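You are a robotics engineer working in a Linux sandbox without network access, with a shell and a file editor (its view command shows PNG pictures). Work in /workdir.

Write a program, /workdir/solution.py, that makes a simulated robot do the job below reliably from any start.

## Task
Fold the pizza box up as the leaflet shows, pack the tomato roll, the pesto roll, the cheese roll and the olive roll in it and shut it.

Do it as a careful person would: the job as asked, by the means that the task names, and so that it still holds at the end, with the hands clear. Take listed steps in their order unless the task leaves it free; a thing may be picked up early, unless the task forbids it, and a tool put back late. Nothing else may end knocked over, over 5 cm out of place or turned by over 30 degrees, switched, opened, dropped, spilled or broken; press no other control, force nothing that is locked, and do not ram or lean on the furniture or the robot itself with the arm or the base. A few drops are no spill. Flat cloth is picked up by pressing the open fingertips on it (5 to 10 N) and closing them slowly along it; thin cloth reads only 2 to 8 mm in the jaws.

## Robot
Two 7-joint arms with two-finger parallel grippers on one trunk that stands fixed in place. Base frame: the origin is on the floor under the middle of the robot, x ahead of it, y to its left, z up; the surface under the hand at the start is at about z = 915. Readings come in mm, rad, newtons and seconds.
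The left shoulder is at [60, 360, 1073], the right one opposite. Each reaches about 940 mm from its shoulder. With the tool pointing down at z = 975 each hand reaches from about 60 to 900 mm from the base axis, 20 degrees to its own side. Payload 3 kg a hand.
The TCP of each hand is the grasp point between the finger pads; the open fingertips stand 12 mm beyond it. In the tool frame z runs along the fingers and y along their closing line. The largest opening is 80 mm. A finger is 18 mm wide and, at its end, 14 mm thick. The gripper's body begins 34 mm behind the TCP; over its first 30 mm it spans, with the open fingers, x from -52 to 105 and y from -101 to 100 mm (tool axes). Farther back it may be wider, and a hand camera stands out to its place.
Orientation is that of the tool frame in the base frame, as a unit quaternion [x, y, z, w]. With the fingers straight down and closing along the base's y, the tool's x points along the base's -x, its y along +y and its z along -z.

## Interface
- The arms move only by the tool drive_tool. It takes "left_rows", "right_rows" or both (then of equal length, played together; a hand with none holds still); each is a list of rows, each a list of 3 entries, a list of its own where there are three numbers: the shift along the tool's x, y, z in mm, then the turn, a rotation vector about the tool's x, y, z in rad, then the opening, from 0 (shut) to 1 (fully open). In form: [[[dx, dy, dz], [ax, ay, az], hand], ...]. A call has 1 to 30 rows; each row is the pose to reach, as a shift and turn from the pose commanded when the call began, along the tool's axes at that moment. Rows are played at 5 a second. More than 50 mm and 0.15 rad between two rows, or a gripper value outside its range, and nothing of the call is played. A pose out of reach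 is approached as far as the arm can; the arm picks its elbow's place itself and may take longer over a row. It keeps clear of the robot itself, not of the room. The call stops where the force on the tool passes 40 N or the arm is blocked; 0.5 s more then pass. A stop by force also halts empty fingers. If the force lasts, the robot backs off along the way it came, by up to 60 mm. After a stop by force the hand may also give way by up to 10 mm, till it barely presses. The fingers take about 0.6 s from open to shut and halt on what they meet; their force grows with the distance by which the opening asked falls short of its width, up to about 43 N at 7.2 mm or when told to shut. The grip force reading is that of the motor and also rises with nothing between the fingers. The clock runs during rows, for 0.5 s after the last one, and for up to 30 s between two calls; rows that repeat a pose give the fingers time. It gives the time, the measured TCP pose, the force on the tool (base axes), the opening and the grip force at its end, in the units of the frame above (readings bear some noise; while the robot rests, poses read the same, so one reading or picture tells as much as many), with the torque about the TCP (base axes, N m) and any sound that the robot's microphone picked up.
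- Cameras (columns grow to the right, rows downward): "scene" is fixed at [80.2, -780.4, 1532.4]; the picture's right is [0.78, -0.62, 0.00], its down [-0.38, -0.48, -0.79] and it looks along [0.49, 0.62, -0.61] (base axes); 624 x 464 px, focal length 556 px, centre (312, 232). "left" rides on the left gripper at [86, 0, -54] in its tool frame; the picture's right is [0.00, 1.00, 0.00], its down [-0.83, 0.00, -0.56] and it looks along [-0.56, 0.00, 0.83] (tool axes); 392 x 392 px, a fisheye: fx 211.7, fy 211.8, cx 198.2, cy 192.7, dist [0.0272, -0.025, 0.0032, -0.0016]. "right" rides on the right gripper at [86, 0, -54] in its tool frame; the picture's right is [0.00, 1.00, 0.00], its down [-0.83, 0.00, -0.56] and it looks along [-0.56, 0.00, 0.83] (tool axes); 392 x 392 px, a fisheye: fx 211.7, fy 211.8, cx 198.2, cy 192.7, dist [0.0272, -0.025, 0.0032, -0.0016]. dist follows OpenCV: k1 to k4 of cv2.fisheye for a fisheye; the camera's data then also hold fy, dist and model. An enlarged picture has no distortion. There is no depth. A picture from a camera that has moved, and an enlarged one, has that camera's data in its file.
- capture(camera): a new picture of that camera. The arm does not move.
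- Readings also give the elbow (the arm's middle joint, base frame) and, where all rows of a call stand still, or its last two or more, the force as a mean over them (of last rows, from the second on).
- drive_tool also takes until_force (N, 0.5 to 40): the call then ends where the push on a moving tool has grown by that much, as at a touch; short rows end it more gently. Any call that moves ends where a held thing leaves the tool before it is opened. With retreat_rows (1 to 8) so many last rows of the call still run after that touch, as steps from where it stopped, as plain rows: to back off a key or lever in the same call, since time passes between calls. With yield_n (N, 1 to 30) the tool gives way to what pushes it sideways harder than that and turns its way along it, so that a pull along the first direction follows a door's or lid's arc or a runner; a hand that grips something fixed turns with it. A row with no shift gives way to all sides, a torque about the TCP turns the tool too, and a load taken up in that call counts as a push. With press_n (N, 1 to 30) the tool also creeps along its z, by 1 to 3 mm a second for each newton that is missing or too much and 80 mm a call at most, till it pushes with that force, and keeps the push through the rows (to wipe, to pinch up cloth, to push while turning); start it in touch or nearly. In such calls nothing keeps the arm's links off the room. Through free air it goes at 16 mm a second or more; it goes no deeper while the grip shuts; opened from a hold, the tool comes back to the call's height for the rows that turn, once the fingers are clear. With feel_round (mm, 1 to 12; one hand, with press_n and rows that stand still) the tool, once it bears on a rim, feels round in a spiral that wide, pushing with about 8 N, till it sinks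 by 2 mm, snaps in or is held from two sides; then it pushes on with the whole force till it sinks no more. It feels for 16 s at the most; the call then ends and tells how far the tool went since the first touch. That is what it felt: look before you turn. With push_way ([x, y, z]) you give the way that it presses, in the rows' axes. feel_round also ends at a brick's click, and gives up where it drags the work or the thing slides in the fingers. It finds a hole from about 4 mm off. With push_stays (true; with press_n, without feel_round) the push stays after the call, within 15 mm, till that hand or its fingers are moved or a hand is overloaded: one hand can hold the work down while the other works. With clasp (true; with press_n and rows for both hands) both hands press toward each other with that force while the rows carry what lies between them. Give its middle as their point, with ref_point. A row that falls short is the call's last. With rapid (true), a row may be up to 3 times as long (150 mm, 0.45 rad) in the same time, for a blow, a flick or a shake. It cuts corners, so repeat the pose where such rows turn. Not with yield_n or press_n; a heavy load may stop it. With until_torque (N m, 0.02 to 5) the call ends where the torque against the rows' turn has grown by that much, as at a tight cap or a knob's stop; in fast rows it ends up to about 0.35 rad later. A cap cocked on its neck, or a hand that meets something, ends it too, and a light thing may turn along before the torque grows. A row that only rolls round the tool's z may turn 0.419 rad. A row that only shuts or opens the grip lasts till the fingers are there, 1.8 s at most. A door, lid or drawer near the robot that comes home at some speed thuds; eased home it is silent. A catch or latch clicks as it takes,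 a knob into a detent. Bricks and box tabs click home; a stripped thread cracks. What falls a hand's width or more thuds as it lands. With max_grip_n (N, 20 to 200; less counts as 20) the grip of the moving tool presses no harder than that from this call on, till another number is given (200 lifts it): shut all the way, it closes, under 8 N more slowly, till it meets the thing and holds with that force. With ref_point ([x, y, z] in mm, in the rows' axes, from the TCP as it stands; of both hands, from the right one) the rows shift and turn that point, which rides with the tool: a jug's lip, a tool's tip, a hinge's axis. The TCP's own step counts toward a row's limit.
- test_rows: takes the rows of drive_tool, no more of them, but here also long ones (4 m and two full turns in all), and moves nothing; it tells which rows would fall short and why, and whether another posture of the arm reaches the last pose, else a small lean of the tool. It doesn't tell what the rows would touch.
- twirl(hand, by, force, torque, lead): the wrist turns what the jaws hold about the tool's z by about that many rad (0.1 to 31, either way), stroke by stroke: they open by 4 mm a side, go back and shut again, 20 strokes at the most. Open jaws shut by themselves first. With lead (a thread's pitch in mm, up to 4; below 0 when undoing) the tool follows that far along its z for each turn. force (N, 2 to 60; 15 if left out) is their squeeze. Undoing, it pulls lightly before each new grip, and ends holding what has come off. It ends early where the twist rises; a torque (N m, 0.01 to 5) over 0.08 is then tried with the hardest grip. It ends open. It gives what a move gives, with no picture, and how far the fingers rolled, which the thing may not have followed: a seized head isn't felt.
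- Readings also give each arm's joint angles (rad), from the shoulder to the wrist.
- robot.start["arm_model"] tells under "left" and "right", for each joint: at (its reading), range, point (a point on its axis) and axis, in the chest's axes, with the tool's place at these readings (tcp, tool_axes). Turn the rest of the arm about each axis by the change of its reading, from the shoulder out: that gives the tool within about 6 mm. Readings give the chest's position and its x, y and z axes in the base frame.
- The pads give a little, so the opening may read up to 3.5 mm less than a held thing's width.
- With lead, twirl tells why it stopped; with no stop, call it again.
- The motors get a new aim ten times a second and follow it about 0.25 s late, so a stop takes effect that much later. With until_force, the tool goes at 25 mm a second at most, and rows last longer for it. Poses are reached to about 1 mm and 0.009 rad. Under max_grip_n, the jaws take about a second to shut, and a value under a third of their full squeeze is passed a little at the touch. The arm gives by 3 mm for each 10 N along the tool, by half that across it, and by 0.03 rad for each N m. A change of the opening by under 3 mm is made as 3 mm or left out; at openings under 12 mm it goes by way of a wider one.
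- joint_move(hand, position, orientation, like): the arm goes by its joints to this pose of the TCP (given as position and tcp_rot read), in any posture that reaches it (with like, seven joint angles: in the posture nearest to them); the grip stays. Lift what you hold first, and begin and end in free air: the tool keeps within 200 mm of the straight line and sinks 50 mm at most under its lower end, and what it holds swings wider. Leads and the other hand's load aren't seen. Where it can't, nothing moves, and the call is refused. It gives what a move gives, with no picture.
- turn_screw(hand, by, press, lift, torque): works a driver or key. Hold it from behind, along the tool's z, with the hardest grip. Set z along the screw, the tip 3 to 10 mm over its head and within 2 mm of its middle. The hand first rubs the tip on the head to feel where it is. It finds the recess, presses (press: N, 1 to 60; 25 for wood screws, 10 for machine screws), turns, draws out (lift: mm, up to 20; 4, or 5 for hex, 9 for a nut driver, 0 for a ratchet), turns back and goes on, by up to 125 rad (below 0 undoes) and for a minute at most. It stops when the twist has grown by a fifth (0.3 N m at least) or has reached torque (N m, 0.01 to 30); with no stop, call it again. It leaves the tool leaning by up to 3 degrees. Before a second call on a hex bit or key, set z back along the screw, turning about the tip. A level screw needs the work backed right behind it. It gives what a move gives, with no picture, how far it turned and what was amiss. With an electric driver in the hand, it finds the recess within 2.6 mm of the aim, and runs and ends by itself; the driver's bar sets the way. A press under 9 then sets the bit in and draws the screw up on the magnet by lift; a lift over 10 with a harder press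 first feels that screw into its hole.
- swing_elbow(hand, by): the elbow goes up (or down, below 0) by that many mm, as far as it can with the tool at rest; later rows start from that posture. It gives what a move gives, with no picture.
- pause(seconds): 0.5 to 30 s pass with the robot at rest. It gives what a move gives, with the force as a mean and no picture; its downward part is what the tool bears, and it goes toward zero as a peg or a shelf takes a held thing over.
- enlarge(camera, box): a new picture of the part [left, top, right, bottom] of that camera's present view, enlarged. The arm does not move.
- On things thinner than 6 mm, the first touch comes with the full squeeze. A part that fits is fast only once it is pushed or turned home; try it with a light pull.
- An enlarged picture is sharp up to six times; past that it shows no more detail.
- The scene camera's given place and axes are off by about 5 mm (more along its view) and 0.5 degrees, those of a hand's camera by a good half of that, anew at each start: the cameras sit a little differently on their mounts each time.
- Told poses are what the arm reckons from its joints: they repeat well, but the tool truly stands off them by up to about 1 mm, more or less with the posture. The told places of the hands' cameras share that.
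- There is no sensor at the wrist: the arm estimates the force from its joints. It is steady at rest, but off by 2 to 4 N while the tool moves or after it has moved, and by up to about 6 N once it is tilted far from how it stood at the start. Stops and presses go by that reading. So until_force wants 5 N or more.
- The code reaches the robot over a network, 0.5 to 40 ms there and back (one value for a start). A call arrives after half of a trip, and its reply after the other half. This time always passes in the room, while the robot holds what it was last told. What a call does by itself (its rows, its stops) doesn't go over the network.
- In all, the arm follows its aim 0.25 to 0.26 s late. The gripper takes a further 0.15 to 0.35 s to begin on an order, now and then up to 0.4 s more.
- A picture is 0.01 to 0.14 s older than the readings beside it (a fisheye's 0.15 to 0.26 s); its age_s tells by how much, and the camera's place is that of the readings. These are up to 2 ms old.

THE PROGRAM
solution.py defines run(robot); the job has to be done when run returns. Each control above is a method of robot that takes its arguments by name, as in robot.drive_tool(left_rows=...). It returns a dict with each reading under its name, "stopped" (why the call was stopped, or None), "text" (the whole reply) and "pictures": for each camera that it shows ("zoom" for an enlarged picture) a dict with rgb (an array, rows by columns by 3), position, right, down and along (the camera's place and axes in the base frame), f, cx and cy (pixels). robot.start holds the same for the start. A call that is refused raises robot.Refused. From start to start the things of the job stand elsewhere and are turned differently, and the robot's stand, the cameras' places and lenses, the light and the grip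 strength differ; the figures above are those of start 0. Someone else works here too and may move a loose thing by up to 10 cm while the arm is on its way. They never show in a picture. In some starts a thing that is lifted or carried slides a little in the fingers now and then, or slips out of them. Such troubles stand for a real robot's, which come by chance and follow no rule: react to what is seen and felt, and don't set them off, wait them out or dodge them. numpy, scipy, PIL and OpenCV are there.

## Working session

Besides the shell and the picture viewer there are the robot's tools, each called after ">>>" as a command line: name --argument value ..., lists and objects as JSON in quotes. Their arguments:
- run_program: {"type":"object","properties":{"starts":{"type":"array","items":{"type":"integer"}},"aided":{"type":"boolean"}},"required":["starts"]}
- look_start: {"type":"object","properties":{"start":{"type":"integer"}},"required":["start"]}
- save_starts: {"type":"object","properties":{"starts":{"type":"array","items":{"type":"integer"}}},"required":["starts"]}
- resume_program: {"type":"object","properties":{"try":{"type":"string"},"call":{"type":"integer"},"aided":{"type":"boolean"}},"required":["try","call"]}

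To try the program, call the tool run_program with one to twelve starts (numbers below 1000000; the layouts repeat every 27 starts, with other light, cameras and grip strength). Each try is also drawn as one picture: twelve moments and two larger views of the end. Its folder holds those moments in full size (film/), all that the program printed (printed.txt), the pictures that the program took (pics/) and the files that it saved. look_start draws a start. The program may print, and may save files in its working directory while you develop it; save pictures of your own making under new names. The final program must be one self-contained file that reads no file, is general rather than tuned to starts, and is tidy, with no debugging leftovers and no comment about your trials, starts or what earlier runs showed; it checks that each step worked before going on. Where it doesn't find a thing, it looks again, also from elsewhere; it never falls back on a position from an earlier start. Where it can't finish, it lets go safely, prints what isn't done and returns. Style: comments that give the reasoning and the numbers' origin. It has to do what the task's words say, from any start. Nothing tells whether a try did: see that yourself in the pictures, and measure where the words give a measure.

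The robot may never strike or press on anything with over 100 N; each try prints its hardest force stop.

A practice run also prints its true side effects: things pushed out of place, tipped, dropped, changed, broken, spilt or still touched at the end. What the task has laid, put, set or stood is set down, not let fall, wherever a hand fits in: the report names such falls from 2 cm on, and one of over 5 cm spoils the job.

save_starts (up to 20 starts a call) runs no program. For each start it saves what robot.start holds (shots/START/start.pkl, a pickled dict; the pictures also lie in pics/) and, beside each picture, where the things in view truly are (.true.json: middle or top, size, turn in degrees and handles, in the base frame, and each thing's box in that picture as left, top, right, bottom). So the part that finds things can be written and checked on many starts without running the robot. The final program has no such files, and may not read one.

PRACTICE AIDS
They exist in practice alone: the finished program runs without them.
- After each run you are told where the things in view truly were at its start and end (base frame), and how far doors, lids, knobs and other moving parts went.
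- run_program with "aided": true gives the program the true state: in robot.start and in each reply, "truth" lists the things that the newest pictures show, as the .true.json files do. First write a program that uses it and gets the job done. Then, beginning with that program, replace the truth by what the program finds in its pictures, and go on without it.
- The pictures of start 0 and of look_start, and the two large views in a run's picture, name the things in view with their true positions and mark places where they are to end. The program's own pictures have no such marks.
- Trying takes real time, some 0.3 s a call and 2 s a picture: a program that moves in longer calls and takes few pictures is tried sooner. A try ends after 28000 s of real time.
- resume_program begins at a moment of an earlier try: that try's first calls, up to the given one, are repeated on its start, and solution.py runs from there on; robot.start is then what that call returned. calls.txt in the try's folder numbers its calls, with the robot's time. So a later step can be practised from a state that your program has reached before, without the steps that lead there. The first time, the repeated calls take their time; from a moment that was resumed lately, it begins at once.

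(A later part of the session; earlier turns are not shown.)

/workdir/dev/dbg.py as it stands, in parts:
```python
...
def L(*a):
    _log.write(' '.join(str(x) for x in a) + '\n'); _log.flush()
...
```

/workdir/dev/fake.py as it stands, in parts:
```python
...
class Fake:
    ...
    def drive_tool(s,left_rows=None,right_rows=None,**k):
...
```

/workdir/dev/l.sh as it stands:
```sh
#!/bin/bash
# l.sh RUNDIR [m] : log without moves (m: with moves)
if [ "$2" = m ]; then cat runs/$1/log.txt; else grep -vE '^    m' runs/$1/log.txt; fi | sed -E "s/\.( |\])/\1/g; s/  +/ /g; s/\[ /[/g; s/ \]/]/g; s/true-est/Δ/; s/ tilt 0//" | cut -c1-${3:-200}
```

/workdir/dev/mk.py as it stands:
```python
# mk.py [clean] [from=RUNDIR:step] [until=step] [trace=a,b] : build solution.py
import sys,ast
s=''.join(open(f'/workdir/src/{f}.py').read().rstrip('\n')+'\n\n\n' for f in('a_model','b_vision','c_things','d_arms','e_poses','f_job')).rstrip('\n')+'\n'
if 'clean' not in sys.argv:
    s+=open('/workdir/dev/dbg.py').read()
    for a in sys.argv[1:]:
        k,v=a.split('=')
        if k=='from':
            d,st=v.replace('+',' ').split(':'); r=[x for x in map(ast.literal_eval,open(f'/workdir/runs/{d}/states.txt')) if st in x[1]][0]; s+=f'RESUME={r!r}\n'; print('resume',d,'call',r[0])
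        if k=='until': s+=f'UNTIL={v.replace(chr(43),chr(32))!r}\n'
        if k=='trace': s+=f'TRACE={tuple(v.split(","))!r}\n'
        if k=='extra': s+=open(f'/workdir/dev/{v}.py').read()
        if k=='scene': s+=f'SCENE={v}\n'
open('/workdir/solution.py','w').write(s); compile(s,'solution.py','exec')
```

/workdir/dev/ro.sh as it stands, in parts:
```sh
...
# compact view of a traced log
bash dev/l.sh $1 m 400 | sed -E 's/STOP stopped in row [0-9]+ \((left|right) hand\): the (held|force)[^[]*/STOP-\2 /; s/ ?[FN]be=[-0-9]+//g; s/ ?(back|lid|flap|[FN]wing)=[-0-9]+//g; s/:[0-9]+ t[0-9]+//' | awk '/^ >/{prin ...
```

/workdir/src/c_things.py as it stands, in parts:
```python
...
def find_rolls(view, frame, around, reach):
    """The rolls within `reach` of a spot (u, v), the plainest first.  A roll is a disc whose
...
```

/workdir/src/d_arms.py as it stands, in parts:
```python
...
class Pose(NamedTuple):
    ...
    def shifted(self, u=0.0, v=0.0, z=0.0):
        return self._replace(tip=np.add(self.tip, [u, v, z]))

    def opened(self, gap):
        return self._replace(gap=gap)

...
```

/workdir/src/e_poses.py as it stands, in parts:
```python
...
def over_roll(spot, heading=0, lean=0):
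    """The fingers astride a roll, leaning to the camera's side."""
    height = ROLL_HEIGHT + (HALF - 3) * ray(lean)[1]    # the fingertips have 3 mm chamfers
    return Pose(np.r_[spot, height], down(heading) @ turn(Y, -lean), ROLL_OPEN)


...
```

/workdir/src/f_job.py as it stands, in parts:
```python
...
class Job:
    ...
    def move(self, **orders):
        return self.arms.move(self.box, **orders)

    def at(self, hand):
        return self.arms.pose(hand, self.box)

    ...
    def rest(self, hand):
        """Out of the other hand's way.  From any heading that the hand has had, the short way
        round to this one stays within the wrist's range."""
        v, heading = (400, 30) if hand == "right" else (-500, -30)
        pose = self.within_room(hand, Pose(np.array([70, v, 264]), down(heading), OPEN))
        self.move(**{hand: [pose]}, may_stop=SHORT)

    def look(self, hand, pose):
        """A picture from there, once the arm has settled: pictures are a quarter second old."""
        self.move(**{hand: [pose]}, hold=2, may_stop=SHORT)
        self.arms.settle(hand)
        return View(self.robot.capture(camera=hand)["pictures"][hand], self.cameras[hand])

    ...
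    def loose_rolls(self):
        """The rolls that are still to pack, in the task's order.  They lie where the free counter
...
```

```bash
cd /workdir; bash dev/l.sh 059_start1 m 170 | sed -n '/== pack the tomato/,/!! pack/p' | grep -v "look:" | cut -c1-150; echo; bash dev/l.sh 059_start8 m 170 | sed -n '/== pack the tomato/,/!! pack/p' | grep -v "look:"| cut -c1-150
```

```text
== pack the tomato roll call 243 t 483
 m244 rest:859 t486 R [69.4 398.3 263.3] e [-0.6 -1.7 -0.7] F [-0.1 0.3 0] w 79.8 g 0.1 
 loose [[-110.0, -209.0], [-115.0, -292.0], [-27.0, -215.0], [-33.0, -298.0]] true [[-111.0, -210.0, 14.0], [-117.0, -294.0, 14.0], [-27.0, -215.0, 14
 m247 rest:859 t490 R [69.5 399.8 263.2] e [-0.5 -0.2 -0.8] F [-0.6 -1.1 -0.2] w 79.8 g 0.0 
 m248 pick_roll:1391 t492 L [-110.4 -208.8 181.9] e [-0.3 0.4 -0.5] F [0.9 1 0.7] w 65.8 g 0.1 
 m251 pick_roll:1400 t495 L [-110.2 -208.1 42] e [-0.1 0.1 -0.4] F [0.2 -0.1 0.9] w 65.8 g 0.0 
 m252 pick_roll:1401 t496 L [-110.6 -208 12] e [-0.5 0.2 -0.4] F [-0.3 1.2 0.7] w 65.8 g 0.0 
 m253 pick_roll:1406 t498 L [-110.6 -208 12] e [-0.5 0.2 -0.4] F [-0.3 1.3 0.8] w 52.8 g 0.1 
 m254 pick_roll:1406 t499 L [-110.6 -208.1 12.1] e [-0.5 0.1 -0.3] F [-0.3 1.2 1] w 50.2 g 0.5 
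 m255 pick_roll:1406 t500 L [-110.6 -208 12.2] e [-0.5 0.2 -0.2] F [-0.2 1.3 0.9] w 47.6 g 1.4 STOP stopped in row 3 (left hand): the held thing left 
 m256 pick_roll:1406 t501 L [-110.6 -208 12.2] e [-0.5 0.2 -0.2] F [-0.3 1.3 0.8] w 45.5 g 2.9 STOP stopped in row 3 (left hand): the held thing left 
 m257 carry_roll:1421 t502 L [-110.3 -208.4 41.8] e [-0.2 -0.2 -0.2] F [-0.3 0.2 -0.5] w 45.5 g 3.0 
 m258 carry_roll:1424 t507 L [-32.6 32.4 33.4] e [0.4 -0.6 0.4] F [0.9 -1.2 0.7] w 45.5 g 2.8 
 m259 carry_roll:1425 t508 L [-33 32.8 11.3] e [0 -0.2 0.3] F [-0 0.5 -0.3] w 45.5 g 3.1 
 m260 carry_roll:1429 t510 L [-33 32.8 11.4] e [0 -0.2 0.4] F [0.3 0.7 -0.7] w 59.3 g 0.0 
 m261 carry_roll:1430 t511 L [-32.7 32.4 101.7] e [0.3 -0.6 0.7] F [0 -0.8 -0.9] w 59.3 g 0.1 
 m262 rest:859 t515 L [70 -500.8 263.8] e [-0 -0.8 -0.2] F [-0.2 -1.9 -0.8] w 80.1 g 0.1 
 #264 fit ok [649.2 -84.4 178.6] share 0.84 doubt 0.4 Δ u 2.3 v -2.3 yaw 0.4 | back=34 front=89 inner=92 Fbe=86 Ffe=90 Fwing=90 Fside=89 Nbe=87 Nside=
 packed [[-34.0, 33.0]] astray []
== pack the pesto roll call 264 t 518
 m265 rest:859 t521 R [70.4 400.6 263.8] e [0.4 0.6 -0.2] F [-0.4 0.1 0.9] w 79.8 g 0.0 
 loose [[-115.0, -292.0], [-27.0, -215.0], [-33.0, -298.0]] true [[-33.0, 33.0, 13.0], [-118.0, -293.0, 14.0], [-27.0, -215.0, 14.0], [-33.0, -298.0, 
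 m268 rest:859 t524 R [70 399.9 263.8] e [0 -0.1 -0.2] F [1 0.9 1.4] w 79.8 g 0.1 
 m269 pick_roll:1391 t526 L [-115.3 -292.6 182.5] e [0.2 -0.7 -0.2] F [-0.7 1.2 0.4] w 66.0 g 0.1 
 m272 pick_roll:1400 t528 L [-115.5 -292 42.7] e [-0 -0 0] F [0.8 -1.2 0.1] w 66.0 g 0.1 
 m273 pick_roll:1401 t530 L [-115 -291.7 12.8] e [0.5 0.3 0.1] F [-0.1 -0 0.7] w 66.0 g 0.1 
 m274 pick_roll:1406 t531 L [-115.1 -291.7 12.7] e [0.4 0.3 0] F [-0.1 -0 0.5] w 53.0 g 0.1 
 m275 pick_roll:1406 t532 L [-115.1 -291.9 12.8] e [0.4 0 0.1] F [-0.4 1.4 0.5] w 50.4 g 1.7 
 m276 pick_roll:1406 t534 L [-115.1 -291.9 12.9] e [0.4 0 0.2] F [-0.4 1.4 0.5] w 47.8 g 1.2 STOP stopped in row 3 (left hand): the held thing left th
 m277 pick_roll:1406 t535 L [-115.1 -291.9 12.9] e [0.4 0 0.2] F [-0.4 1.3 0.4] w 45.5 g 2.2 STOP stopped in row 3 (left hand): the held thing left th
 m278 carry_roll:1421 t536 L [-115.4 -291.7 42.5] e [0.1 0.3 0.5] F [-0.4 -0.4 -1.3] w 45.5 g 2.7 
 m279 carry_roll:1424 t542 L [33.3 33.4 33.2] e [0.3 0.4 0.2] F [1.3 0.9 0.6] w 45.5 g 2.9 
 m280 carry_roll:1425 t544 L [33.1 33.4 12] e [0.1 0.4 1] F [0.9 0.3 2.7] w 45.5 g 2.3 
 m281 carry_roll:1429 t546 L [33.1 33.2 11.6] e [0.1 0.2 0.6] F [0.3 0.2 0.6] w 58.5 g 0.1 
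 m282 carry_roll:1430 t547 L [32.8 33.2 100.9] e [-0.2 0.2 -0.1] F [-1 -1.1 0.4] w 58.5 g 0.1 
 m283 rest:859 t551 L [69.1 -498.9 263.7] e [-0.9 1.1 -0.3] F [-1 -0.7 0.6] w 79.6 g 0.1 
 #285 fit ok [648.7 -84.1 178.4] share 0.83 doubt 0.3 Δ u 1.8 v -2.0 yaw 0.6 | back=34 front=89 inner=92 Fbe=86 Ffe=90 Fwing=90 Fside=89 Nbe=87 Nside=
 packed [[31.0, 36.0], [-34.0, 33.0]] astray []
== pack the cheese roll call 285 t 554
 m286 rest:859 t557 R [70.4 400.2 264] e [0.4 0.2 0] F [-0.9 -0.5 0.4] w 79.8 g 0.0 
 loose [[-27.0, -214.0], [-32.0, -297.0]] true [[-33.0, 33.0, 13.0], [31.0, 36.0, 13.0], [-27.0, -215.0, 14.0], [-33.0, -298.0, 14.0]]
 m289 rest:859 t561 R [69.9 400.1 264.1] e [-0.1 0.1 0.1] F [-1.1 -0.9 0.8] w 79.8 g 0.0 
 m290 pick_roll:1391 t563 L [-27.3 -214.5 182.7] e [-0 -0.7 0.7] F [-0.6 -0.9 0.3] w 65.5 g 0.0 
!! pack the cheese roll: the fingers have no room beside the roll

== pack the tomato roll call 260 t 528
 m261 rest:859 t531 R [69.7 400.3 264.4] e [-0.3 0.3 0.4] F [-0.1 -0.8 1.8] w 79.9 g 0.1 
 loose [[-94.0, -201.0], [-99.0, -284.0], [-11.0, -207.0], [-16.0, -289.0]] true [[-94.0, -199.0, 14.0], [-100.0, -283.0, 14.0], [-10.0, -205.0, 14.0]
 m264 rest:859 t536 L [70.3 -500.6 264.5] e [0.3 -0.6 0.5] F [0.6 -2.2 -1.1] w 79.9 g 0.1 
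 m265 pick_roll:1391 t540 R [-94.8 -200.7 181.6] e [-0.6 -0.1 -0.4] F [0.6 1.6 0.2] w 66.0 g 0.1 
 m268 pick_roll:1400 t543 R [-92.4 -200.6 42.1] e [-0.2 -0 0.1] F [0.3 -1.5 1.6] w 66.0 g 0.0 
 m269 pick_roll:1401 t545 R [-92.9 -200.6 12] e [-0.7 -0 0] F [1 -0.1 0.3] w 66.0 g 0.0 
 m270 pick_roll:1406 t546 R [-93 -200.6 12.1] e [-0.8 -0 0.1] F [0.7 -0.1 0.2] w 53.1 g 0.1 
 m271 pick_roll:1406 t547 R [-92.9 -200.6 12.3] e [-0.7 -0 0.3] F [1.2 0.3 0.6] w 50.2 g 0.1 
 m272 pick_roll:1406 t548 R [-92.9 -200.6 12.4] e [-0.7 -0 0.4] F [0.9 -0.1 0.3] w 46.9 g 1.8 STOP stopped in row 2 (right hand): the held thing left 
 m273 pick_roll:1406 t549 R [-92 -201.3 12.4] e [0.1 -0.7 0.4] F [1.7 0.4 1.9] w 38.9 g 12.2 STOP stopped in row 3 (right hand): the held thing left t
 m274 carry_roll:1421 t550 R [-92.6 -200.6 41.5] e [-0.5 -0 -0.5] F [1.6 -1.1 -0.4] w 38.3 g 9.9 STOP stopped in row 2 (right hand): the held thing le
 m275 carry_roll:1421 t551 R [-92.7 -200.7 41.8] e [-0.1 -0.1 -0.2] F [1.9 -1.1 -0.1] w 38.9 g 0.0 
!! pack the tomato roll: the fingers have come up empty
```

```bash
cd /workdir; bash dev/l.sh 059_start8 m 220 | sed -n '/!! pack/,$p' | grep -E "pick_roll|carry_roll|!!" | sed -E 's/STOP stopped in row ([0-9]+) \((left|right) hand\): the (held|force).*/STOP\1-\3/; s/ e \[[^]]*\]//; s/:[0-9]+ t[0-9]+//' | cut -c1-120 | head -70; for s in 6 7; do bash dev/l.sh 059_start$s m 220 | grep -E "pick_roll|carry_roll" | grep -E "w [345]" | sed -E 's/STOP stopped in row ([0-9]+) \((left|right) hand\): the (held|force).*/S\1/; s/.* w / /' | tr -d '\n'; echo; done
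```

```text
!! pack the tomato roll: the fingers have come up empty
 m291 pick_roll R [-95.4 -202.3 182.4] F [1.3 -1 0.3] w 66.0 g 0.0 
 m294 pick_roll R [-92.8 -201.3 42.2] F [0.2 -0.7 1.1] w 66.0 g 0.1 
 m295 pick_roll R [-93 -201.8 21.2] F [0.1 0.5 0.5] w 66.0 g 0.0 STOP6-force
!! pack the tomato roll: stopped in row 6 (right hand): the force on the tool changed by as much as was asked; the comma
 m311 pick_roll R [-80.7 -228.9 181.4] F [1 -0.3 1.2] w 66.0 g 0.0 
 m314 pick_roll R [-79 -227.4 42.6] F [0.7 0.3 0.3] w 66.0 g 0.0 
 m315 pick_roll R [-79.1 -227.1 11.5] F [0.6 -1.1 1.1] w 66.0 g 0.1 
 m316 pick_roll R [-79.1 -227.1 11.5] F [0.8 -1 0.9] w 53.1 g 0.1 
 m317 pick_roll R [-79.2 -227.1 11.6] F [0.6 -1.1 1.3] w 50.2 g 0.2 
 m318 pick_roll R [-79.2 -227.1 11.7] F [0.6 -1 1.2] w 47.5 g 1.1 STOP3-held
 m319 pick_roll R [-79.7 -228 12.3] F [0.4 -0.9 0.7] w 43.2 g 24.5 STOP3-held
 m320 carry_roll R [-79.2 -228 42.1] F [-0.8 -0.7 0.5] w 43.6 g 0.1 
!! pack the tomato roll: the fingers have come up empty
 m336 pick_roll R [-81.3 -227.5 181.5] F [1.2 -1.9 0.8] w 65.7 g 0.0 
 m339 pick_roll R [-79 -229.1 41.5] F [0.4 -0.7 -0.2] w 65.7 g 0.0 
 m340 pick_roll R [-78.9 -228.4 11.4] F [-0.9 -1.1 0] w 65.7 g 0.1 
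 m341 pick_roll R [-78.9 -228.5 11.4] F [-0.9 -1.3 -0.2] w 52.8 g 0.0 
 m342 pick_roll R [-78.9 -228.5 11.4] F [-0.8 -1.1 0] w 49.8 g 0.0 
 m343 pick_roll R [-78.9 -228.5 11.6] F [-0.6 -1.2 0.1] w 47.2 g 1.4 STOP3-held
 m344 pick_roll R [-79.4 -230 11.7] F [-0.2 -0.3 0.6] w 45.2 g 2.4 STOP3-held
 m345 carry_roll R [-79.9 -229.9 41.7] F [0 -0.5 -0.3] w 44.9 g 1.8 
 m346 carry_roll R [-33 33.2 33.2] F [0.1 -0.3 1.1] w 44.9 g 1.5 
 m347 carry_roll R [-33.3 33.4 11.5] F [0.2 -0.1 0.9] w 44.9 g 1.2 
 m348 carry_roll R [-33.3 33.4 11.5] F [0.3 -0.2 1.4] w 59.1 g 0.1 
 m349 carry_roll R [-32.5 33.3 100.8] F [0.9 -1.3 -0.2] w 59.1 g 0.1 
 m357 pick_roll L [-99.1 -284 182] F [0.9 -1.1 -0.1] w 65.7 g 0.0 
 m360 pick_roll L [-98.7 -283.2 42.4] F [1.3 0 0.4] w 65.7 g 0.0 
 m361 pick_roll L [-98.4 -283.3 12.1] F [1.5 1.2 0.6] w 65.7 g 0.0 
 m362 pick_roll L [-98.4 -283.3 12.1] F [1.7 1.2 0.6] w 52.8 g 0.1 
 m363 pick_roll L [-98.4 -283.3 12.2] F [1.6 0.8 0.7] w 49.8 g 0.7 
 m364 pick_roll L [-98.4 -283.3 12.3] F [1.7 1.1 0.3] w 41.2 g 10.4 STOP2-held
 m365 carry_roll L [-97.8 -283.3 42.4] F [0.4 -0.5 -0.5] w 40.3 g 1.3 STOP2-held
 m366 carry_roll L [-97.7 -283.3 42.5] F [0.4 -0.7 -0.2] w 40.9 g 0.1 
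!! pack the pesto roll: the fingers have come up empty
 m382 pick_roll L [-99.9 -288.8 182] F [0.2 -0.3 0.7] w 66.0 g 0.1 
 m385 pick_roll L [-99 -288.9 42.6] F [0.2 -0.4 0.3] w 66.0 g 0.0 
 m386 pick_roll L [-98.6 -288.2 12.4] F [1.1 0.1 0] w 66.0 g 0.0 
 m387 pick_roll L [-98.7 -288.3 12.4] F [1.3 0.2 -0.1] w 52.8 g 0.0 
 m388 pick_roll L [-98.7 -288.3 12.4] F [1.4 0.2 0.1] w 49.8 g 0.0 
 m389 pick_roll L [-98.7 -288.3 12.4] F [1.4 0.1 -0.1] w 47.2 g 0.9 
 m390 pick_roll L [-98.7 -288.3 12.5] F [1.3 0.1 0] w 38.9 g 10.1 STOP3-held
 m391 carry_roll L [-98.8 -288.3 42.5] F [0.9 0.9 -0.9] w 35.0 g 16.8 STOP2-held
 m392 carry_roll L [-98.7 -288.4 42.5] F [1.3 1 -0.6] w 36.0 g 0.0 
!! pack the pesto roll: the fingers have come up empty
 m408 pick_roll L [-98.6 -289 181.9] F [1.6 0.4 -1.2] w 66.0 g 0.0 
 m411 pick_roll L [-98.5 -289.7 42.5] F [-0.1 -0.5 -0.8] w 66.0 g 0.0 
 m412 pick_roll L [-98.1 -289.2 12] F [0.8 -1 0.2] w 66.0 g 0.2 
 m413 pick_roll L [-98.2 -289.6 12.1] F [0.6 0.2 0] w 52.8 g 0.1 
 m414 pick_roll L [-98.2 -289.6 12.1] F [0.6 0.2 0] w 49.8 g 0.1 
 m415 pick_roll L [-98.2 -289.6 12.1] F [0.8 0.2 -0.1] w 46.9 g 0.2 
 m416 pick_roll L [-98.2 -289.5 12.1] F [0.7 0.2 0.2] w 43.9 g 0.0 
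 m417 carry_roll L [-98.3 -289.8 41.8] F [0.8 0.4 -0.2] w 43.9 g 0.1 
!! pack the pesto roll: the fingers have come up empty
 m433 pick_roll L [-99.8 -288.4 181.4] F [2 0.2 -1.2] w 66.0 g 0.0 
 m436 pick_roll L [-99.5 -289 41.9] F [2.4 0.9 -0.4] w 66.0 g 0.1 
 m437 pick_roll L [-99.3 -288.7 11.9] F [1.6 1.2 0.7] w 66.0 g 0.0 
 m438 pick_roll L [-99.4 -288.7 11.9] F [1.9 1 0.5] w 52.8 g 0.1 
 m439 pick_roll L [-99.4 -288.7 11.9] F [1.7 0.9 0.5] w 49.8 g 0.1 
 m440 pick_roll L [-99.3 -288.7 11.9] F [1.9 1 0.7] w 46.9 g 0.0 
 m441 pick_roll L [-99.3 -288.7 11.9] F [1.7 1.1 0.7] w 43.9 g 0.2 
 m442 carry_roll L [-99.6 -288.6 41.7] F [0.8 0.1 -0.9] w 43.9 g 0.1 
!! pack the pesto roll: the fingers have come up empty
!! Gave up, as it has failed 4 times Not done: pack the pesto roll; pack the cheese roll; pack the olive roll; shut the 
 52.9 g 0.0  50.4 g 0.8  47.9 g 0.9 S3 45.6 g 2.0 S3 45.6 g 2.2  45.6 g 2.6  45.6 g 2.6  58.8 g 0.3  58.8 g 0.1  52.6 g 0.0  50.1 g 0.9 S3 47.6 g 1.3 S3 45.6 g 2.9  45.6 g 2.3  45.6 g 2.1  45.6 g 2.4  58.5 g 0.0  58.5 g 0.1  52.6 g 0.1  49.8 g 1.0 S3 47.6 g 2.4  45.6 g 2.6  45.6 g 2.5  45.6 g 2.4  45.6 g 3.0  58.5 g 0.1  58.5 g 0.2  52.6 g 0.0  50.1 g 1.0 S3 47.6 g 1.6 S3 45.6 g 2.2  45.4 g 1.9  45.6 g 2.3  45.6 g 2.0  58.5 g 0.0  58.5 g 0.0 
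 52.6 g 0.0  49.7 g 0.5  47.2 g 1.2 S3 45.0 g 3.7 S3 45.0 g 2.7  45.0 g 2.6  45.0 g 3.7  59.0 g 0.1  59.0 g 0.1  53.0 g 0.1  50.0 g 0.1  47.5 g 0.7 S3 45.3 g 2.8 S3 45.3 g 2.7  45.3 g 2.5  45.3 g 2.7  59.3 g 0.0  59.3 g 0.1  53.0 g 0.1  50.2 g 0.4  47.6 g 1.4 S3 45.3 g 2.2 S3 45.3 g 2.7  45.3 g 2.9  45.3 g 2.2  59.3 g 0.1  59.3 g 0.1  53.0 g 0.1  50.2 g 0.5  47.6 g 1.4 S3 45.3 g 2.7 S3 45.3 g 3.1  45.3 g 2.7  45.4 g 3.3 S5 59.4 g 0.1  59.4 g 0.0 
```

```bash
cd /workdir; ls dev; cat dev/x1.py | head -60; cut -c1-200 runs/055_start7/log.txt | grep -v "^    m" | head -60; echo; cut -c1-200 runs/056_start7/log.txt | grep -v "^    m" | head -60; cat runs/059_start8/calls.txt | sed -n 268,277p | cut -c1-400
```

```text
cd.py
col.py
dbg.py
dry.py
dry2.py
e1.py
e10.py
e11.py
e12.py
e13.py
e14.py
e15.py
e16.py
e17.py
e18.py
e19.py
e2.py
e20.py
e21.py
e21d.py
e22.py
e23.py
e24.py
e3.py
e4.py
e5.py
e6.py
e7.py
e8.py
e9.py
ed.py
fake.py
grid.py
l.sh
lg.sh
lib0.py
mk.py
rect.py
refit.py
ro.sh
s2.py
s3.py
sheet.py
show.py
steps.py
t1.py
t2.py
t3.py
tv.py
x1.py
x2.py
def _carry(s, hand, source, target): raise _Until
def _pick(s, hand, spot, others):
    R = s.robot
    def rd(r): return f"{r[hand+'_gripper_width']}/{r[hand+'_grip_force']}" + ('!' if r['stopped'] else '')
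    row = lambda g, dz=0: [[0, 0, dz], [0, 0, 0], g / 80]
    D = lambda rows, **k: rd(R.drive_tool(**{hand + '_rows': rows}, **k)); P = lambda: rd(R.pause(seconds=0.5))
    W = lambda: R.last[hand + '_gripper_width']; G = lambda: R.last[hand + '_grip_force']
    for d in .6, .9, 1.2, 1.5, 1.8, 2.2, 2.6:
        L('air', d, D([row(60)] * 3), *[D([row(W() - d)] * 3) for k in range(4)], P())
    L('air open', D([row(40)] * 3), *[(d, D([row(W() + d)] * 3)) for d in (.6, .9, 1.2, 1.5, 1.8, 2.2, 2.6)]); D([row(80)] * 2)
    for d, sp in zip((1.8, 2.2, 1.5), [spot] + others[:2]):
        heading, lean = -45 if sp is not spot else 0, 0
        view = s.look(hand, over_roll(sp, heading, lean).shifted(z=90))
        sp = min((r.spot for r in find_rolls(view, s.box, sp, 90)), key=lambda f: np.linalg.norm(f - sp))
        grip = over_roll(sp, heading, lean).shifted(z=1)
        s.move(**{hand: [grip.shifted(z=30)]}); s.move(**{hand: [grip]}, step=5)
        for k in range(6):
            o = [D([row(53.5 + k * .5)] * 2)]; t = R.t
            for i in range(6):
                a = W() - d; o.append(D([row(a)] * 3))
                if G() > 2.2 or W() < 43: break
            L('roll', d, *o, '|', P(), D([row(a, -10)]), D([row(a, 10)]), f'{R.t - t:.0f}s'); D([row(66)] * 2)
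        s.move(**{hand: [grip.shifted(z=90)]})
    return grip
Job.pick_roll = _pick; Job.carry_roll = _carry
== pack the pesto roll call 268 t 518
  loose [[-46.0, -245.0], [-127.0, -331.0], [-131.0, -247.0]] true [[-35.0, 29.0, 13.0], [-47.0, -244.0, 14.0], [-128.0, -331.0, 14.0], [-131.0, -247.0, 14.0]]
one row 38.1/15.9@529.3! 43.2/7.9@530.3 43.6/1.8@531.3 43.7/2.0@532.4 65.7/0.1@533.8
one row 37.1/12.5@535.1! 43.9/1.5@536.1 43.9/0.0@537.1 43.5/0.1@538.8 66.5/0.1@540.1
one row 44.0/2.2@541.1 43.9/1.4@542.1 43.9/1.3@543.1 43.9/1.4@544.2 65.9/0.0@545.7
one row 42.7/2.1@547.0! 42.6/2.0@548.0 42.6/1.9@549.1 42.6/1.7@550.2 65.6/0.1@551.5
one row 43.1/9.6@552.6 44.3/0.4@553.6 37.3/13.2@554.6 43.8/0.0@555.0! 65.8/0.0@556.1
tiny move 43.0/3.1@557.2 42.7/1.9@558.3 42.7/2.1@559.3 42.7/2.1@559.6! 65.7/0.1@560.9
tiny move 42.4/2.0@562.2! 42.4/2.0@563.2 42.4/2.1@564.2 42.4/1.9@565.4 66.3/0.1@566.7
tiny move 43.8/1.8@567.8 43.7/1.5@568.8 43.7/1.9@569.9 43.7/2.0@571.0 65.7/0.1@572.3
tiny move 42.7/2.1@573.7! 42.7/1.9@574.8 42.7/2.3@575.8 42.7/2.1@576.9 65.7/0.1@578.2
tiny move 42.7/1.6@579.6! 42.7/2.4@580.6 42.7/2.0@581.6 42.7/2.1@582.7 65.7/0.1@584.0
steps 55.7/0.0@585.0 52.7/0.1@586.2 49.7/0.0@587.4 44.7/1.4@588.6 43.1/2.2@589.8 43.0/2.0@590.8 66.1/0.1@592.1
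steps 55.1/0.1@593.0 52.1/0.1@594.3 49.1/0.0@595.5 46.2/0.7@596.8 42.7/1.7@597.8! 42.7/1.9@598.9 65.7/0.0@600.2
steps 55.7/0.0@601.1 52.7/0.1@602.3 49.7/0.2@603.6 44.5/1.0@604.8 37.0/10.8@606.9! 43.6/3.6@607.9 66.3/0.0@609.0
force stop 43.7/0.9@610.2 43.6/1.6@611.2 43.6/1.8@612.2 43.6/1.6@612.8! 43.7/1.7@614.0! stopped in row 4 (left hand): the force on the tool changed by as much as was asked; the commanded pose now lies
old 42.2/2.6@618.3! 42.2/2.0@619.3 66.2/0.0@620.6
old 43.5/1.1@622.0! 43.5/1.5@623.0 65.5/0.0@624.4
old 43.8/1.3@626.5 43.8/1.1@627.5 65.8/0.0@628.8
old 43.2/1.6@630.3! 43.2/1.4@631.3 66.2/0.1@632.6
old 43.5/1.3@634.1! 43.5/1.3@635.1 65.5/0.0@636.6
old 43.8/0.9@638.8 43.8/0.9@639.8 65.8/0.0@641.1
t: 641.1
left_position: [668.0, 178.7, 942.7]
left_tcp_rot: [-0.002, 1.0, 0.0, 0.0]
left_ft_force: [0.0, 1.8, -0.8]
left_mean force: [0.07, 1.96, -0.64]
left_torque: [-0.09, 0.06, 0.05]
left_gripper_width: 65.8
left_grip_force: 0.0
left_joint angles: [0.171, 0.401, 0.129, 1.868, -0.066, 0.876, 0.335]
left_elbow: [254.1, 316.0, 1332.0]
right_position: [556.7, -465.5, 1191.3]
right_tcp_rot: [-0.261, 0.965, -0.001, -0.002]
right_ft_force: [-1.0, -1.7, -0.4]
right_mean force: [-0.99, -1.66, -0.41]
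right_torque: [0.18, -0.07, 0.04]
right_gripper_width: 79.8
right_grip_force: 0.0
right_joint angles: [-0.154, -0.171, -0.051, 1.955, -0.012, 1.361, -0.73]
right_elbow: [86.1, -368.1, 1397.9]
left joints allow a turn about the tool's z of: [4.538, -1.92]
chest position: [0.0, 0.0, 1072.8]
chest axes: [[1.0, 0.0, 0.0], [0.0, 1.0, 0.0], [0.0, 0.0, 1.0]]
  end t 641.1 front=90 inner=99 Fside=89 flap=58 Nfe=90 top=80

== pack the pesto roll call 268 t 518
  loose [[-46.0, -245.0], [-127.0, -331.0], [-130.0, -248.0]] true []
air 0.6 60.0/0.0 60.0/0.1 60.0/0.1 60.0/0.1 60.0/0.0 60.0/0.0
air 0.9 60.0/0.0 60.0/0.0 60.0/0.0 60.0/0.0 60.0/0.1 60.0/0.0
air 1.2 60.0/0.2 60.0/0.1 60.0/0.1 60.0/0.0 60.0/0.0 60.0/0.3
air 1.5 60.0/0.1 60.0/0.0 60.0/0.1 60.0/0.0 60.0/0.1 60.0/0.1
air 1.8 60.0/0.0 60.0/0.0 60.0/0.0 60.0/0.2 60.0/0.0 60.0/0.1
air 2.2 60.0/0.1 57.0/0.0 54.0/0.1 51.0/0.0 48.0/0.0 48.0/0.1
air 2.6 60.0/0.0 57.0/0.1 54.0/0.1 51.0/0.0 48.0/0.0 48.0/0.0
air open 40.0/0.0 (0.6, '40.0/0.0') (0.9, '40.0/0.1') (1.2, '40.0/0.1') (1.5, '40.0/0.1') (1.8, '40.0/0.0') (2.2, '43.0/0.1') (2.6, '46.0/0.1')
roll 1.8 54.0/0.0 54.0/0.0 54.0/0.1 54.0/0.1 54.0/0.1 54.0/0.2 54.0/0.0 | 54.0/0.1 54.0/0.0 54.0/0.0 9s
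roll 1.8 54.0/0.0 54.0/0.0 54.0/0.0 54.0/0.1 54.0/0.2 54.0/0.0 54.0/0.0 | 54.0/0.1 54.0/0.0 54.0/0.2 9s
roll 1.8 54.0/0.1 54.0/0.0 54.0/0.0 54.0/0.0 54.0/0.1 54.0/0.1 54.0/0.1 | 54.0/0.0 54.0/0.0 54.0/0.1 9s
roll 1.8 55.0/0.1 55.0/0.0 55.0/0.0 55.0/0.0 55.0/0.1 55.0/0.0 55.0/0.1 | 55.0/0.0 55.0/0.0 55.0/0.1 9s
roll 1.8 56.0/0.1 53.0/0.0 50.2/1.4 47.6/1.4! 45.3/2.5! | 45.3/3.4 45.3/3.3 45.3/2.8 7s
roll 1.8 56.3/0.0 53.4/0.0 53.4/0.1 53.4/0.0 53.4/0.0 53.4/0.0 53.4/0.0 | 53.4/0.0 53.4/0.2 53.4/0.0 9s
roll 2.2 53.4/0.0 50.6/0.8 48.0/0.9! 45.6/2.2! 43.6/4.0 | 43.6/4.0 43.6/3.8 43.6/4.0 7s
roll 2.2 53.6/0.1 50.8/1.4 48.1/1.2! 45.6/1.7! 43.7/3.8 | 43.7/3.9 43.7/3.4 43.7/3.3 7s
roll 2.2 54.7/0.1 51.7/0.1 49.0/1.5! 46.5/2.0! 44.3/2.9! | 44.3/3.0 44.3/3.1 44.3/2.9 7s
roll 2.2 55.3/0.0 52.2/0.0 49.8/1.8 47.3/2.2! 45.0/2.2! 43.2/4.4 | 43.2/4.0 43.2/3.8 43.2/4.4 8s
roll 2.2 55.2/0.1 52.2/0.1 49.5/1.2 46.9/2.1! 44.5/2.6! | 44.7/2.5 44.7/3.0 44.7/3.6 7s
roll 2.2 55.7/0.0 52.7/0.1 50.0/1.2 47.3/1.5! 45.0/2.8! | 45.1/2.4 45.0/2.3 45.1/2.9 7s
roll 1.5 53.0/0.1 53.0/0.1 53.0/0.2 53.0/0.0 53.0/0.1 53.0/0.0 53.0/0.0 | 53.0/0.1 53.0/0.1 53.0/0.1 9s
roll 1.5 54.0/0.2 54.0/0.1 54.0/0.2 54.0/0.1 54.0/0.1 54.0/0.1 54.0/0.1 | 54.0/0.0 54.0/0.1 54.0/0.0 9s
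roll 1.5 54.0/0.1 54.0/0.1 54.0/0.1 54.0/0.0 54.0/0.1 54.0/0.1 54.0/0.1 | 54.0/0.1 54.0/0.1 54.0/0.0 9s
roll 1.5 55.0/0.0 55.0/0.0 55.0/0.0 55.0/0.0 55.0/0.0 55.0/0.0 55.0/0.1 | 55.0/0.2 55.0/0.1 55.0/0.1 9s
roll 1.5 55.0/0.1 55.0/0.1 55.0/0.0 55.0/0.1 55.0/0.0 55.0/0.2 55.0/0.0 | 55.0/0.0 55.0/0.1 55.0/0.0 9s
roll 1.5 56.0/0.2 56.0/0.1 56.0/0.0 56.0/0.0 56.0/0.1 56.0/0.0 56.0/0.1 | 56.0/0.0 56.0/0.0 56.0/0.1 9s
  end t 797.3 
268 542.8 s drive_tool
269 544.6 s drive_tool
270 546.1 s drive_tool
271 547.2 s drive_tool
272 548.2 s drive_tool
273 549.1 s drive_tool
274 550.1 s drive_tool
275 551.4 s drive_tool
276 553.1 s drive_tool
277 554.0 s drive_tool
```

```bash
cd /workdir; cat > dev/x3.py <<'EOF'
def _pack(s):
    R = s.robot; hand = 'left'
    def rd(r): return f"{r[hand+'_gripper_width']}/{r[hand+'_grip_force']}" + ('!' + r['stopped'][15:16] if r['stopped'] else '')
    row = lambda g, dz=0: [[0, 0, dz], [0, 0, 0], g / 80]
    D = lambda rows, **k: rd(R.drive_tool(**{hand + '_rows': rows}, **k)); P = lambda: rd(R.pause(seconds=1))
    W = lambda: R.last[hand + '_gripper_width']; G = lambda: R.last[hand + '_grip_force']
    spots = s.loose_rolls(); s.rest('right')
    o = []
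    for i in range(24):
        o.append(D([row(30)])); D([row(80)] * 6)
    L('latency', *o)
    o = []
    for i in range(8):
        D([row(58)] * 5); o.append(D([row(45.2)] + [row(47)] * 5))
    L('air A2', *o); o = []
    for i in range(8):
        D([row(58)] * 5); o.append(D([row(45.2)] * 2 + [row(47)] * 4))
    L('air A2b', *o); o = []
    for i in range(8):
        D([row(58)] * 5); o.append(D([row(44)] + [row(47)] * 5))
    L('air A3', *o)
    D([row(80)] * 2)
    sites = [(sp, h) for h in (0, -80) for sp in (spots[2], spots[3], spots[1])]
    def goto():
        sp, h = sites.pop(0)
        if W() < 79: D([row(66)] * 3); s.arms.aim[hand] = s.arms.aim[hand].opened(66); s.move(left=[s.at(hand).shifted(z=90)])
        view = s.look(hand, over_roll(sp, h, 0).shifted(z=90))
        sp = min((r.spot for r in find_rolls(view, s.box, sp, 90)), key=lambda f: np.linalg.norm(f - sp))
        grip = over_roll(sp, h, 0)
        s.move(**{hand: [grip.shifted(z=30)]}); s.move(**{hand: [grip]}, step=5); L('site', sp, h)
    goto()
    methods = [('A48', [48] * 6, 5), ('A47', [47] * 6, 14), ('A2', [45.2] + [47] * 5, 14), ('A2b', [45.2] * 2 + [47] * 4, 14), ('A46.5', [46.5] * 6, 6), ('A46', [46] * 6, 6), ('A45.5', [45.5] * 6, 6), ('A45', [45] * 6, 6)]
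    for name, gaps, n in methods:
        o = []
        for i in range(n):
            D([row(58)] * 4); a = D([row(g) for g in gaps]); bad = W() < 42.5 or G() > 7
            b = P(); bad |= W() < 42.5 or G() > 7
            o.append(a + ('>' + b if bad or i == 0 else ''))
            if bad: break
        L(name, *o)
        if bad:
            if not sites: break
            goto()
    raise _Until
Job.pack_roll = _pack
EOF
python3 dev/mk.py from=059_start8:pack+the+tomato extra=x3
```

```text
resume 059_start8 call 260
```

>>> resume_program --try "059_start8" --call 260

```text
start 8: the program ran to its end; ended at 1021 s after 281 calls; force stops 0; side effects: none; picture: runs/060_start8/film.png
truly, at the start (base frame, mm): pizza box middle [728.0, -338.0, 916.0], turned -165.0 degrees; tomato roll middle [745.0, -30.0, 929.0], turned -95.0 degrees; pizza box inside top [729.0, -340.0, 918.0], turned -165.0 degrees; pesto roll middle [752.0, 54.0, 929.0], turned -25.0 degrees; cheese roll middle [661.0, -23.0, 929.0], turned 45.0 degrees; olive roll middle [668.0, 61.0, 929.0], turned 115.0 degrees; pizza box right side middle [621.0, -367.0, 916.0], turned to 0.0 degrees (shut 90.0, open 0.0); pizza box right front ear middle [591.0, -253.0, 916.0], turned to -0.0 degrees (shut 90.0, open 0.0); small baking tin middle [706.0, 16.0, 920.0], turned -95.0 degrees; pizza box right back ear middle [652.0, -478.0, 916.0], turned to 0.0 degrees (shut 90.0, open 0.0); pizza box front wall middle [698.0, -226.0, 916.0], turned to -0.0 degrees (shut 90.0, open 0.0); pizza box wall top middle [691.0, -200.0, 916.0], turned to -0.0 degrees (shut 90.0, open 0.0); pizza box inner wall middle [684.0, -174.0, 916.0], turned to 0.0 degrees (shut 90.0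, open 0.0); pizza box back wall middle [758.0, -450.0, 916.0], turned to -0.0 degrees (shut 90.0, open 0.0); toaster browning dial middle [877.0, 10.0, 953.0], turned to 100.0 degrees (shut 0.0, open 250.0); pizza box right lid wing middle [691.0, -586.0, 916.0], turned to 0.0 degrees (shut 90.0, open 0.0)
truly, at the end (base frame, mm): pizza box middle [647.0, -221.0, 916.0], turned 180.0 degrees; tomato roll middle [745.0, -30.0, 929.0], turned -95.0 degrees; pizza box inside top [647.0, -223.0, 918.0], turned 180.0 degrees; pesto roll middle [721.0, 46.0, 929.0], turned -12.0 degrees; cheese roll middle [661.0, -23.0, 929.0], turned 45.0 degrees; olive roll middle [668.0, 60.0, 929.0], turned 116.0 degrees; small baking tin middle [706.0, 16.0, 920.0], turned -95.0 degrees; toaster cancel button middle [880.0, 70.0, 953.0], slid to -0.0 (shut 0.0, open 2.0); toaster browning dial middle [877.0, 10.0, 953.0], turned to 100.0 degrees (shut 0.0, open 250.0); kitchen scale tare button middle [876.0, 177.0, 934.0], slid to -0.0 (shut 0.0, open 2.0); pizza box lid flap middle [645.0, -496.0, 1060.0], turned to 56.3 degrees (shut 90.0, open 0.0); pizza box front wall middle [648.0, -129.0, 941.0], turned to 89.4 degrees (shut 90.0, open 0.0); pizza box wall top middle [648.0, -132.0, 965.0], turned to 87.2 degrees (shut 90.0, open 0.0); pizza box inner wall middle [648.0, -136.0, 941.0], turned to 91.9 degrees (shut 90.0, open 0.0); cracker box flap middle [758.0, -760.0, 1125.0], turned to -0.0 degrees (shut 0.0, open 190.0); toaster lever middle [986.0, 40.0, 1041.0], slid to -0.0 (shut 0.0, open 76.0)
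truly, parts that move: pizza box right side turns from 90 (shut) to 0 (open) degrees: 0 at the start, -0.6 to 97.1 on the way, 89 at the end; pizza box right front ear turns from 90 (shut) to 0 (open) degrees: -0 at the start, -0 to 122.2 on the way, 89.6 at the end; pizza box right back ear turns from 90 (shut) to 0 (open) degrees: 0 at the start, 0 to 150.2 on the way, 87.1 at the end; pizza box front wall turns from 90 (shut) to 0 (open) degrees: -0 at the start, -0 to 90.7 on the way, 89.4 at the end; pizza box wall top turns from 90 (shut) to 0 (open) degrees: -0 at the start, -0 to 98.1 on the way, 87.2 at the end; pizza box inner wall turns from 90 (shut) to 0 (open) degrees: 0 at the start, 0 to 107.2 on the way, 91.9 at the end; pizza box back wall turns from 90 (shut) to 0 (open) degrees: -0 at the start, -7.5 to 34.4 on the way, 34.4 at the end; toaster browning dial turns from 0 (shut) to 250 (open) degrees: 100 at the start, 100 to 100 on the way, 100 at the end
```

```bash
cd /workdir; grep -v "^    m" runs/060_start8/log.txt | cut -c1-420
```

```text
== pack the tomato roll call 261 t 529
  loose [[-94.0, -201.0], [-99.0, -284.0], [-11.0, -207.0], [-16.0, -290.0]] true []
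latency 30.4/0.1 30.4/0.1 29.7/0.0 30.0/0.1 29.7/0.0 30.0/0.0 30.0/0.1 29.7/0.0 30.0/0.1 30.4/0.1 30.0/0.0 30.0/0.1 30.4/0.0 30.4/0.1 30.4/0.1 29.7/0.1 29.7/0.0 29.7/0.0 30.0/0.1 30.0/0.0 30.4/0.2 30.4/0.1 30.4/0.0 29.7/0.0
air A2 47.9/0.2 47.9/0.1 47.9/0.1 47.9/0.0 47.9/0.0 47.9/0.1 47.9/0.1 47.9/0.1
air A2b 47.9/0.1 47.9/0.1 47.9/0.0 47.9/0.1 47.9/0.1 47.9/0.1 47.9/0.2 47.9/0.1
air A3 46.9/0.1 47.2/0.0 47.2/0.0 47.2/0.0 47.2/0.1 47.2/0.1 47.2/0.0 47.2/0.1
site [  -8.2 -205.6] 0
A48 41.9/10.1!3>48.2/1.5
site [ -14.2 -288.6] 0
A47 40.9/10.5!3>47.2/1.2
site [ -99.2 -284.6] 0
A2 48.2/0.1>48.2/0.0 48.2/0.1 48.2/0.1 48.2/0.0 48.2/0.0 48.2/0.0 48.2/0.2 48.2/0.1 48.2/0.0 48.2/0.0 48.2/0.0 48.2/0.0 48.2/0.1 48.2/0.2
A2b 48.2/0.1>48.2/0.0 48.2/0.1 48.2/0.1 48.2/0.2 48.2/0.1 48.2/0.0 48.2/0.1 48.2/0.0 48.2/0.0 48.2/0.0 48.2/0.1 48.2/0.1 48.2/0.0 48.2/0.1
A46.5 46.2/0.1>46.2/0.1 46.2/0.1 46.2/0.1 46.2/0.1 46.2/0.1 46.2/0.0
A46 46.2/0.1>46.2/0.1 46.2/0.1 46.2/0.0 46.2/0.1 46.2/0.1 46.2/0.0
A45.5 45.2/0.1>45.2/0.1 45.2/0.1 45.2/0.0 45.2/0.1 45.2/0.1 45.2/0.0
A45 45.2/0.1>45.2/0.0 45.2/0.0 45.2/0.0 45.2/0.0 45.2/0.0 45.2/0.1
  end t 1021.0 
```

```bash
cd /workdir; cat > dev/x3.py <<'EOF'
def _pack(s):
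    R = s.robot; hand = 'left'; seen = []
    def rd(r):
        seen.append((r[hand+'_gripper_width'], r[hand+'_grip_force']))
        return f"{r[hand+'_gripper_width']}/{r[hand+'_grip_force']}" + ('!' + r['stopped'][15:16] if r['stopped'] else '')
    row = lambda g, dz=0: [[0, 0, dz], [0, 0, 0], g / 80]
    D = lambda rows, **k: rd(R.drive_tool(**{hand + '_rows': rows}, **k)); P = lambda: rd(R.pause(seconds=.5))
    W = lambda: R.last[hand + '_gripper_width']; G = lambda: R.last[hand + '_grip_force']
    spots = s.loose_rolls(); s.rest('right')
    sites = [(sp, h) for h in (0, -80) for sp in (spots[2], spots[3])]
    def goto():
        sp, h = sites.pop(0)
        if W() < 79: D([row(66)] * 3); s.arms.aim[hand] = s.arms.aim[hand].opened(66); s.move(left=[s.at(hand).shifted(z=90)])
        view = s.look(hand, over_roll(sp, h, 0).shifted(z=90))
        sp = min((r.spot for r in find_rolls(view, s.box, sp, 90)), key=lambda f: np.linalg.norm(f - sp))
        grip = over_roll(sp, h, 0)
        s.move(**{hand: [grip.shifted(z=30)]}); s.move(**{hand: [grip]}, step=5); L('site', sp, h)
    goto()
    methods = [('go50', 58, [50], 200), ('go49', 58, [49], 200), ('54-51-48', 54, [51, 48], 200), ('54-51-48 slow', 54, [51, 48], 20), ('go48 slow', 58, [48], 20), ('go48', 58, [48], 200),
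               ('55-52-49', 55, [52, 49], 200), None,
               ('53 rel', 53, [-2.2, -2.2], 200), ('53 rel slow', 53, [-2.2, -2.2], 20), ('go47 slow', 58, [47], 20), ('53-50-47', 53, [50, 47], 200), None, ('go46 slow', 58, [46], 20), ('53 rel3 slow', 53, [-2.2, -2.2, -2.2], 20)]
    for m in methods:
        if not m: goto(); continue
        name, first, gaps, cap = m; o = []; nbad = 0
        for i in range(7):
            D([row(58)], max_grip_n=cap)
            if first != 58: D([row(first)])
            t = []; t0 = R.t; seen.clear()
            for g in gaps:
                a = g if g > 0 else W() + g
                t.append(D([row(a)]))
                if G() > 5 or W() < a - 2.5: break
            t += [P(), P()]
            bad = any(w < a - 2.5 or f > 5 for w, f in seen); nbad += bad
            o.append('>'.join(t) + f'({R.t - t0:.1f})' if bad or i == 0 else 'ok' + '!' * sum('!' in x for x in t))
            if nbad >= 3: break
        L(name, *o)
    raise _Until
Job.pack_roll = _pack
EOF
python3 dev/mk.py from=059_start8:pack+the+tomato extra=x3; for s in 1 6 7 8; do grep grasp runs/059_start$s/log.txt | sed -E 's/.* ([LR]) \[.* g ([0-9.]+).*/\1\2/' | tr '\n' ' '; echo; done
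```

```text
resume 059_start8 call 260
L30.9 R30.2 R31.3 R31.4 L31.0 
L26.1 R10.6 R0.3 R26.3 R26.2 R5.8 R0.2 R26.3 L26.5 
L36.9 R36.8 R37.1 R6.7 R0.4 R37.0 L36.5 
L32.2 R11.4 R10.2 R0.4 R31.5 R5.4 R0.1 R31.9 L32.3 
```

>>> resume_program --try "059_start8" --call 260

```text
start 8: the program ran to its end; ended at 973 s after 413 calls; force stops 0; side effects: pizza roll is still touched; picture: runs/061_start8/film.png
truly, at the start (base frame, mm): pizza box middle [728.0, -338.0, 916.0], turned -165.0 degrees; tomato roll middle [745.0, -30.0, 929.0], turned -95.0 degrees; pizza box inside top [729.0, -340.0, 918.0], turned -165.0 degrees; pesto roll middle [752.0, 54.0, 929.0], turned -25.0 degrees; cheese roll middle [661.0, -23.0, 929.0], turned 45.0 degrees; olive roll middle [668.0, 61.0, 929.0], turned 115.0 degrees; pizza box right side middle [621.0, -367.0, 916.0], turned to 0.0 degrees (shut 90.0, open 0.0); pizza box right front ear middle [591.0, -253.0, 916.0], turned to -0.0 degrees (shut 90.0, open 0.0); small baking tin middle [706.0, 16.0, 920.0], turned -95.0 degrees; pizza box right back ear middle [652.0, -478.0, 916.0], turned to 0.0 degrees (shut 90.0, open 0.0); pizza box front wall middle [698.0, -226.0, 916.0], turned to -0.0 degrees (shut 90.0, open 0.0); pizza box wall top middle [691.0, -200.0, 916.0], turned to -0.0 degrees (shut 90.0, open 0.0); pizza box inner wall middle [684.0, -174.0, 916.0], turned to 0.0 degrees (shut 90.0, open 0.0); pizza box back wall middle [758.0, -450.0, 916.0], turned to -0.0 degrees (shut 90.0, open 0.0); toaster browning dial middle [877.0, 10.0, 953.0], turned to 100.0 degrees (shut 0.0, open 250.0); pizza box right lid wing middle [691.0, -586.0, 916.0], turned to 0.0 degrees (shut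 90.0, open 0.0)
truly, at the end (base frame, mm): pizza box middle [647.0, -221.0, 916.0], turned 180.0 degrees; tomato roll middle [745.0, -30.0, 929.0], turned -95.0 degrees; pizza box inside top [647.0, -223.0, 918.0], turned 180.0 degrees; pesto roll middle [752.0, 54.0, 929.0], turned -25.0 degrees; cheese roll middle [663.0, -21.0, 929.0], turned 36.0 degrees; olive roll middle [667.0, 62.0, 929.0], turned 116.0 degrees; small baking tin middle [707.0, 15.0, 920.0], turned -95.0 degrees; pizza box front wall middle [648.0, -129.0, 941.0], turned to 89.4 degrees (shut 90.0, open 0.0); pizza box wall top middle [648.0, -132.0, 965.0], turned to 87.2 degrees (shut 90.0, open 0.0); pizza box inner wall middle [648.0, -136.0, 941.0], turned to 91.9 degrees (shut 90.0, open 0.0); pizza box lid flap middle [645.0, -496.0, 1060.0], turned to 56.3 degrees (shut 90.0, open 0.0); pizza box left side middle [734.0, -222.0, 941.0], turned to 89.1 degrees (shut 90.0, open 0.0); toaster browning dial middle [877.0, 10.0, 953.0], turned to 100.0 degrees (shut 0.0, open 250.0); pizza box right side middle [560.0, -220.0, 941.0], turned to 89.0 degrees (shut 90.0, open 0.0); toaster cancel button middle [880.0, 70.0, 953.0], slid to -0.0 (shut 0.0, open 2.0); cracker box flap middle [758.0, -760.0, 1125.0], turned to -0.0 degrees (shut 0.0, open 190.0)
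truly, parts that move: pizza box right side turns from 90 (shut) to 0 (open) degrees: 0 at the start, 0 to 89 on the way, 89 at the end; pizza box right front ear turns from 90 (shut) to 0 (open) degrees: -0 at the start, -0 to 89.6 on the way, 89.6 at the end; pizza box right back ear turns from 90 (shut) to 0 (open) degrees: 0 at the start, 0 to 87.1 on the way, 87.1 at the end; pizza box front wall turns from 90 (shut) to 0 (open) degrees: -0 at the start, -0 to 89.4 on the way, 89.4 at the end; pizza box wall top turns from 90 (shut) to 0 (open) degrees: -0 at the start, -0 to 87.2 on the way, 87.2 at the end; pizza box inner wall turns from 90 (shut) to 0 (open) degrees: 0 at the start, 0 to 91.9 on the way, 91.9 at the end; pizza box back wall turns from 90 (shut) to 0 (open) degrees: -0 at the start, -0 to 34.4 on the way, 34.4 at the end; toaster browning dial turns from 0 (shut) to 250 (open) degrees: 100 at the start, 100 to 100 on the way, 100 at the end
```

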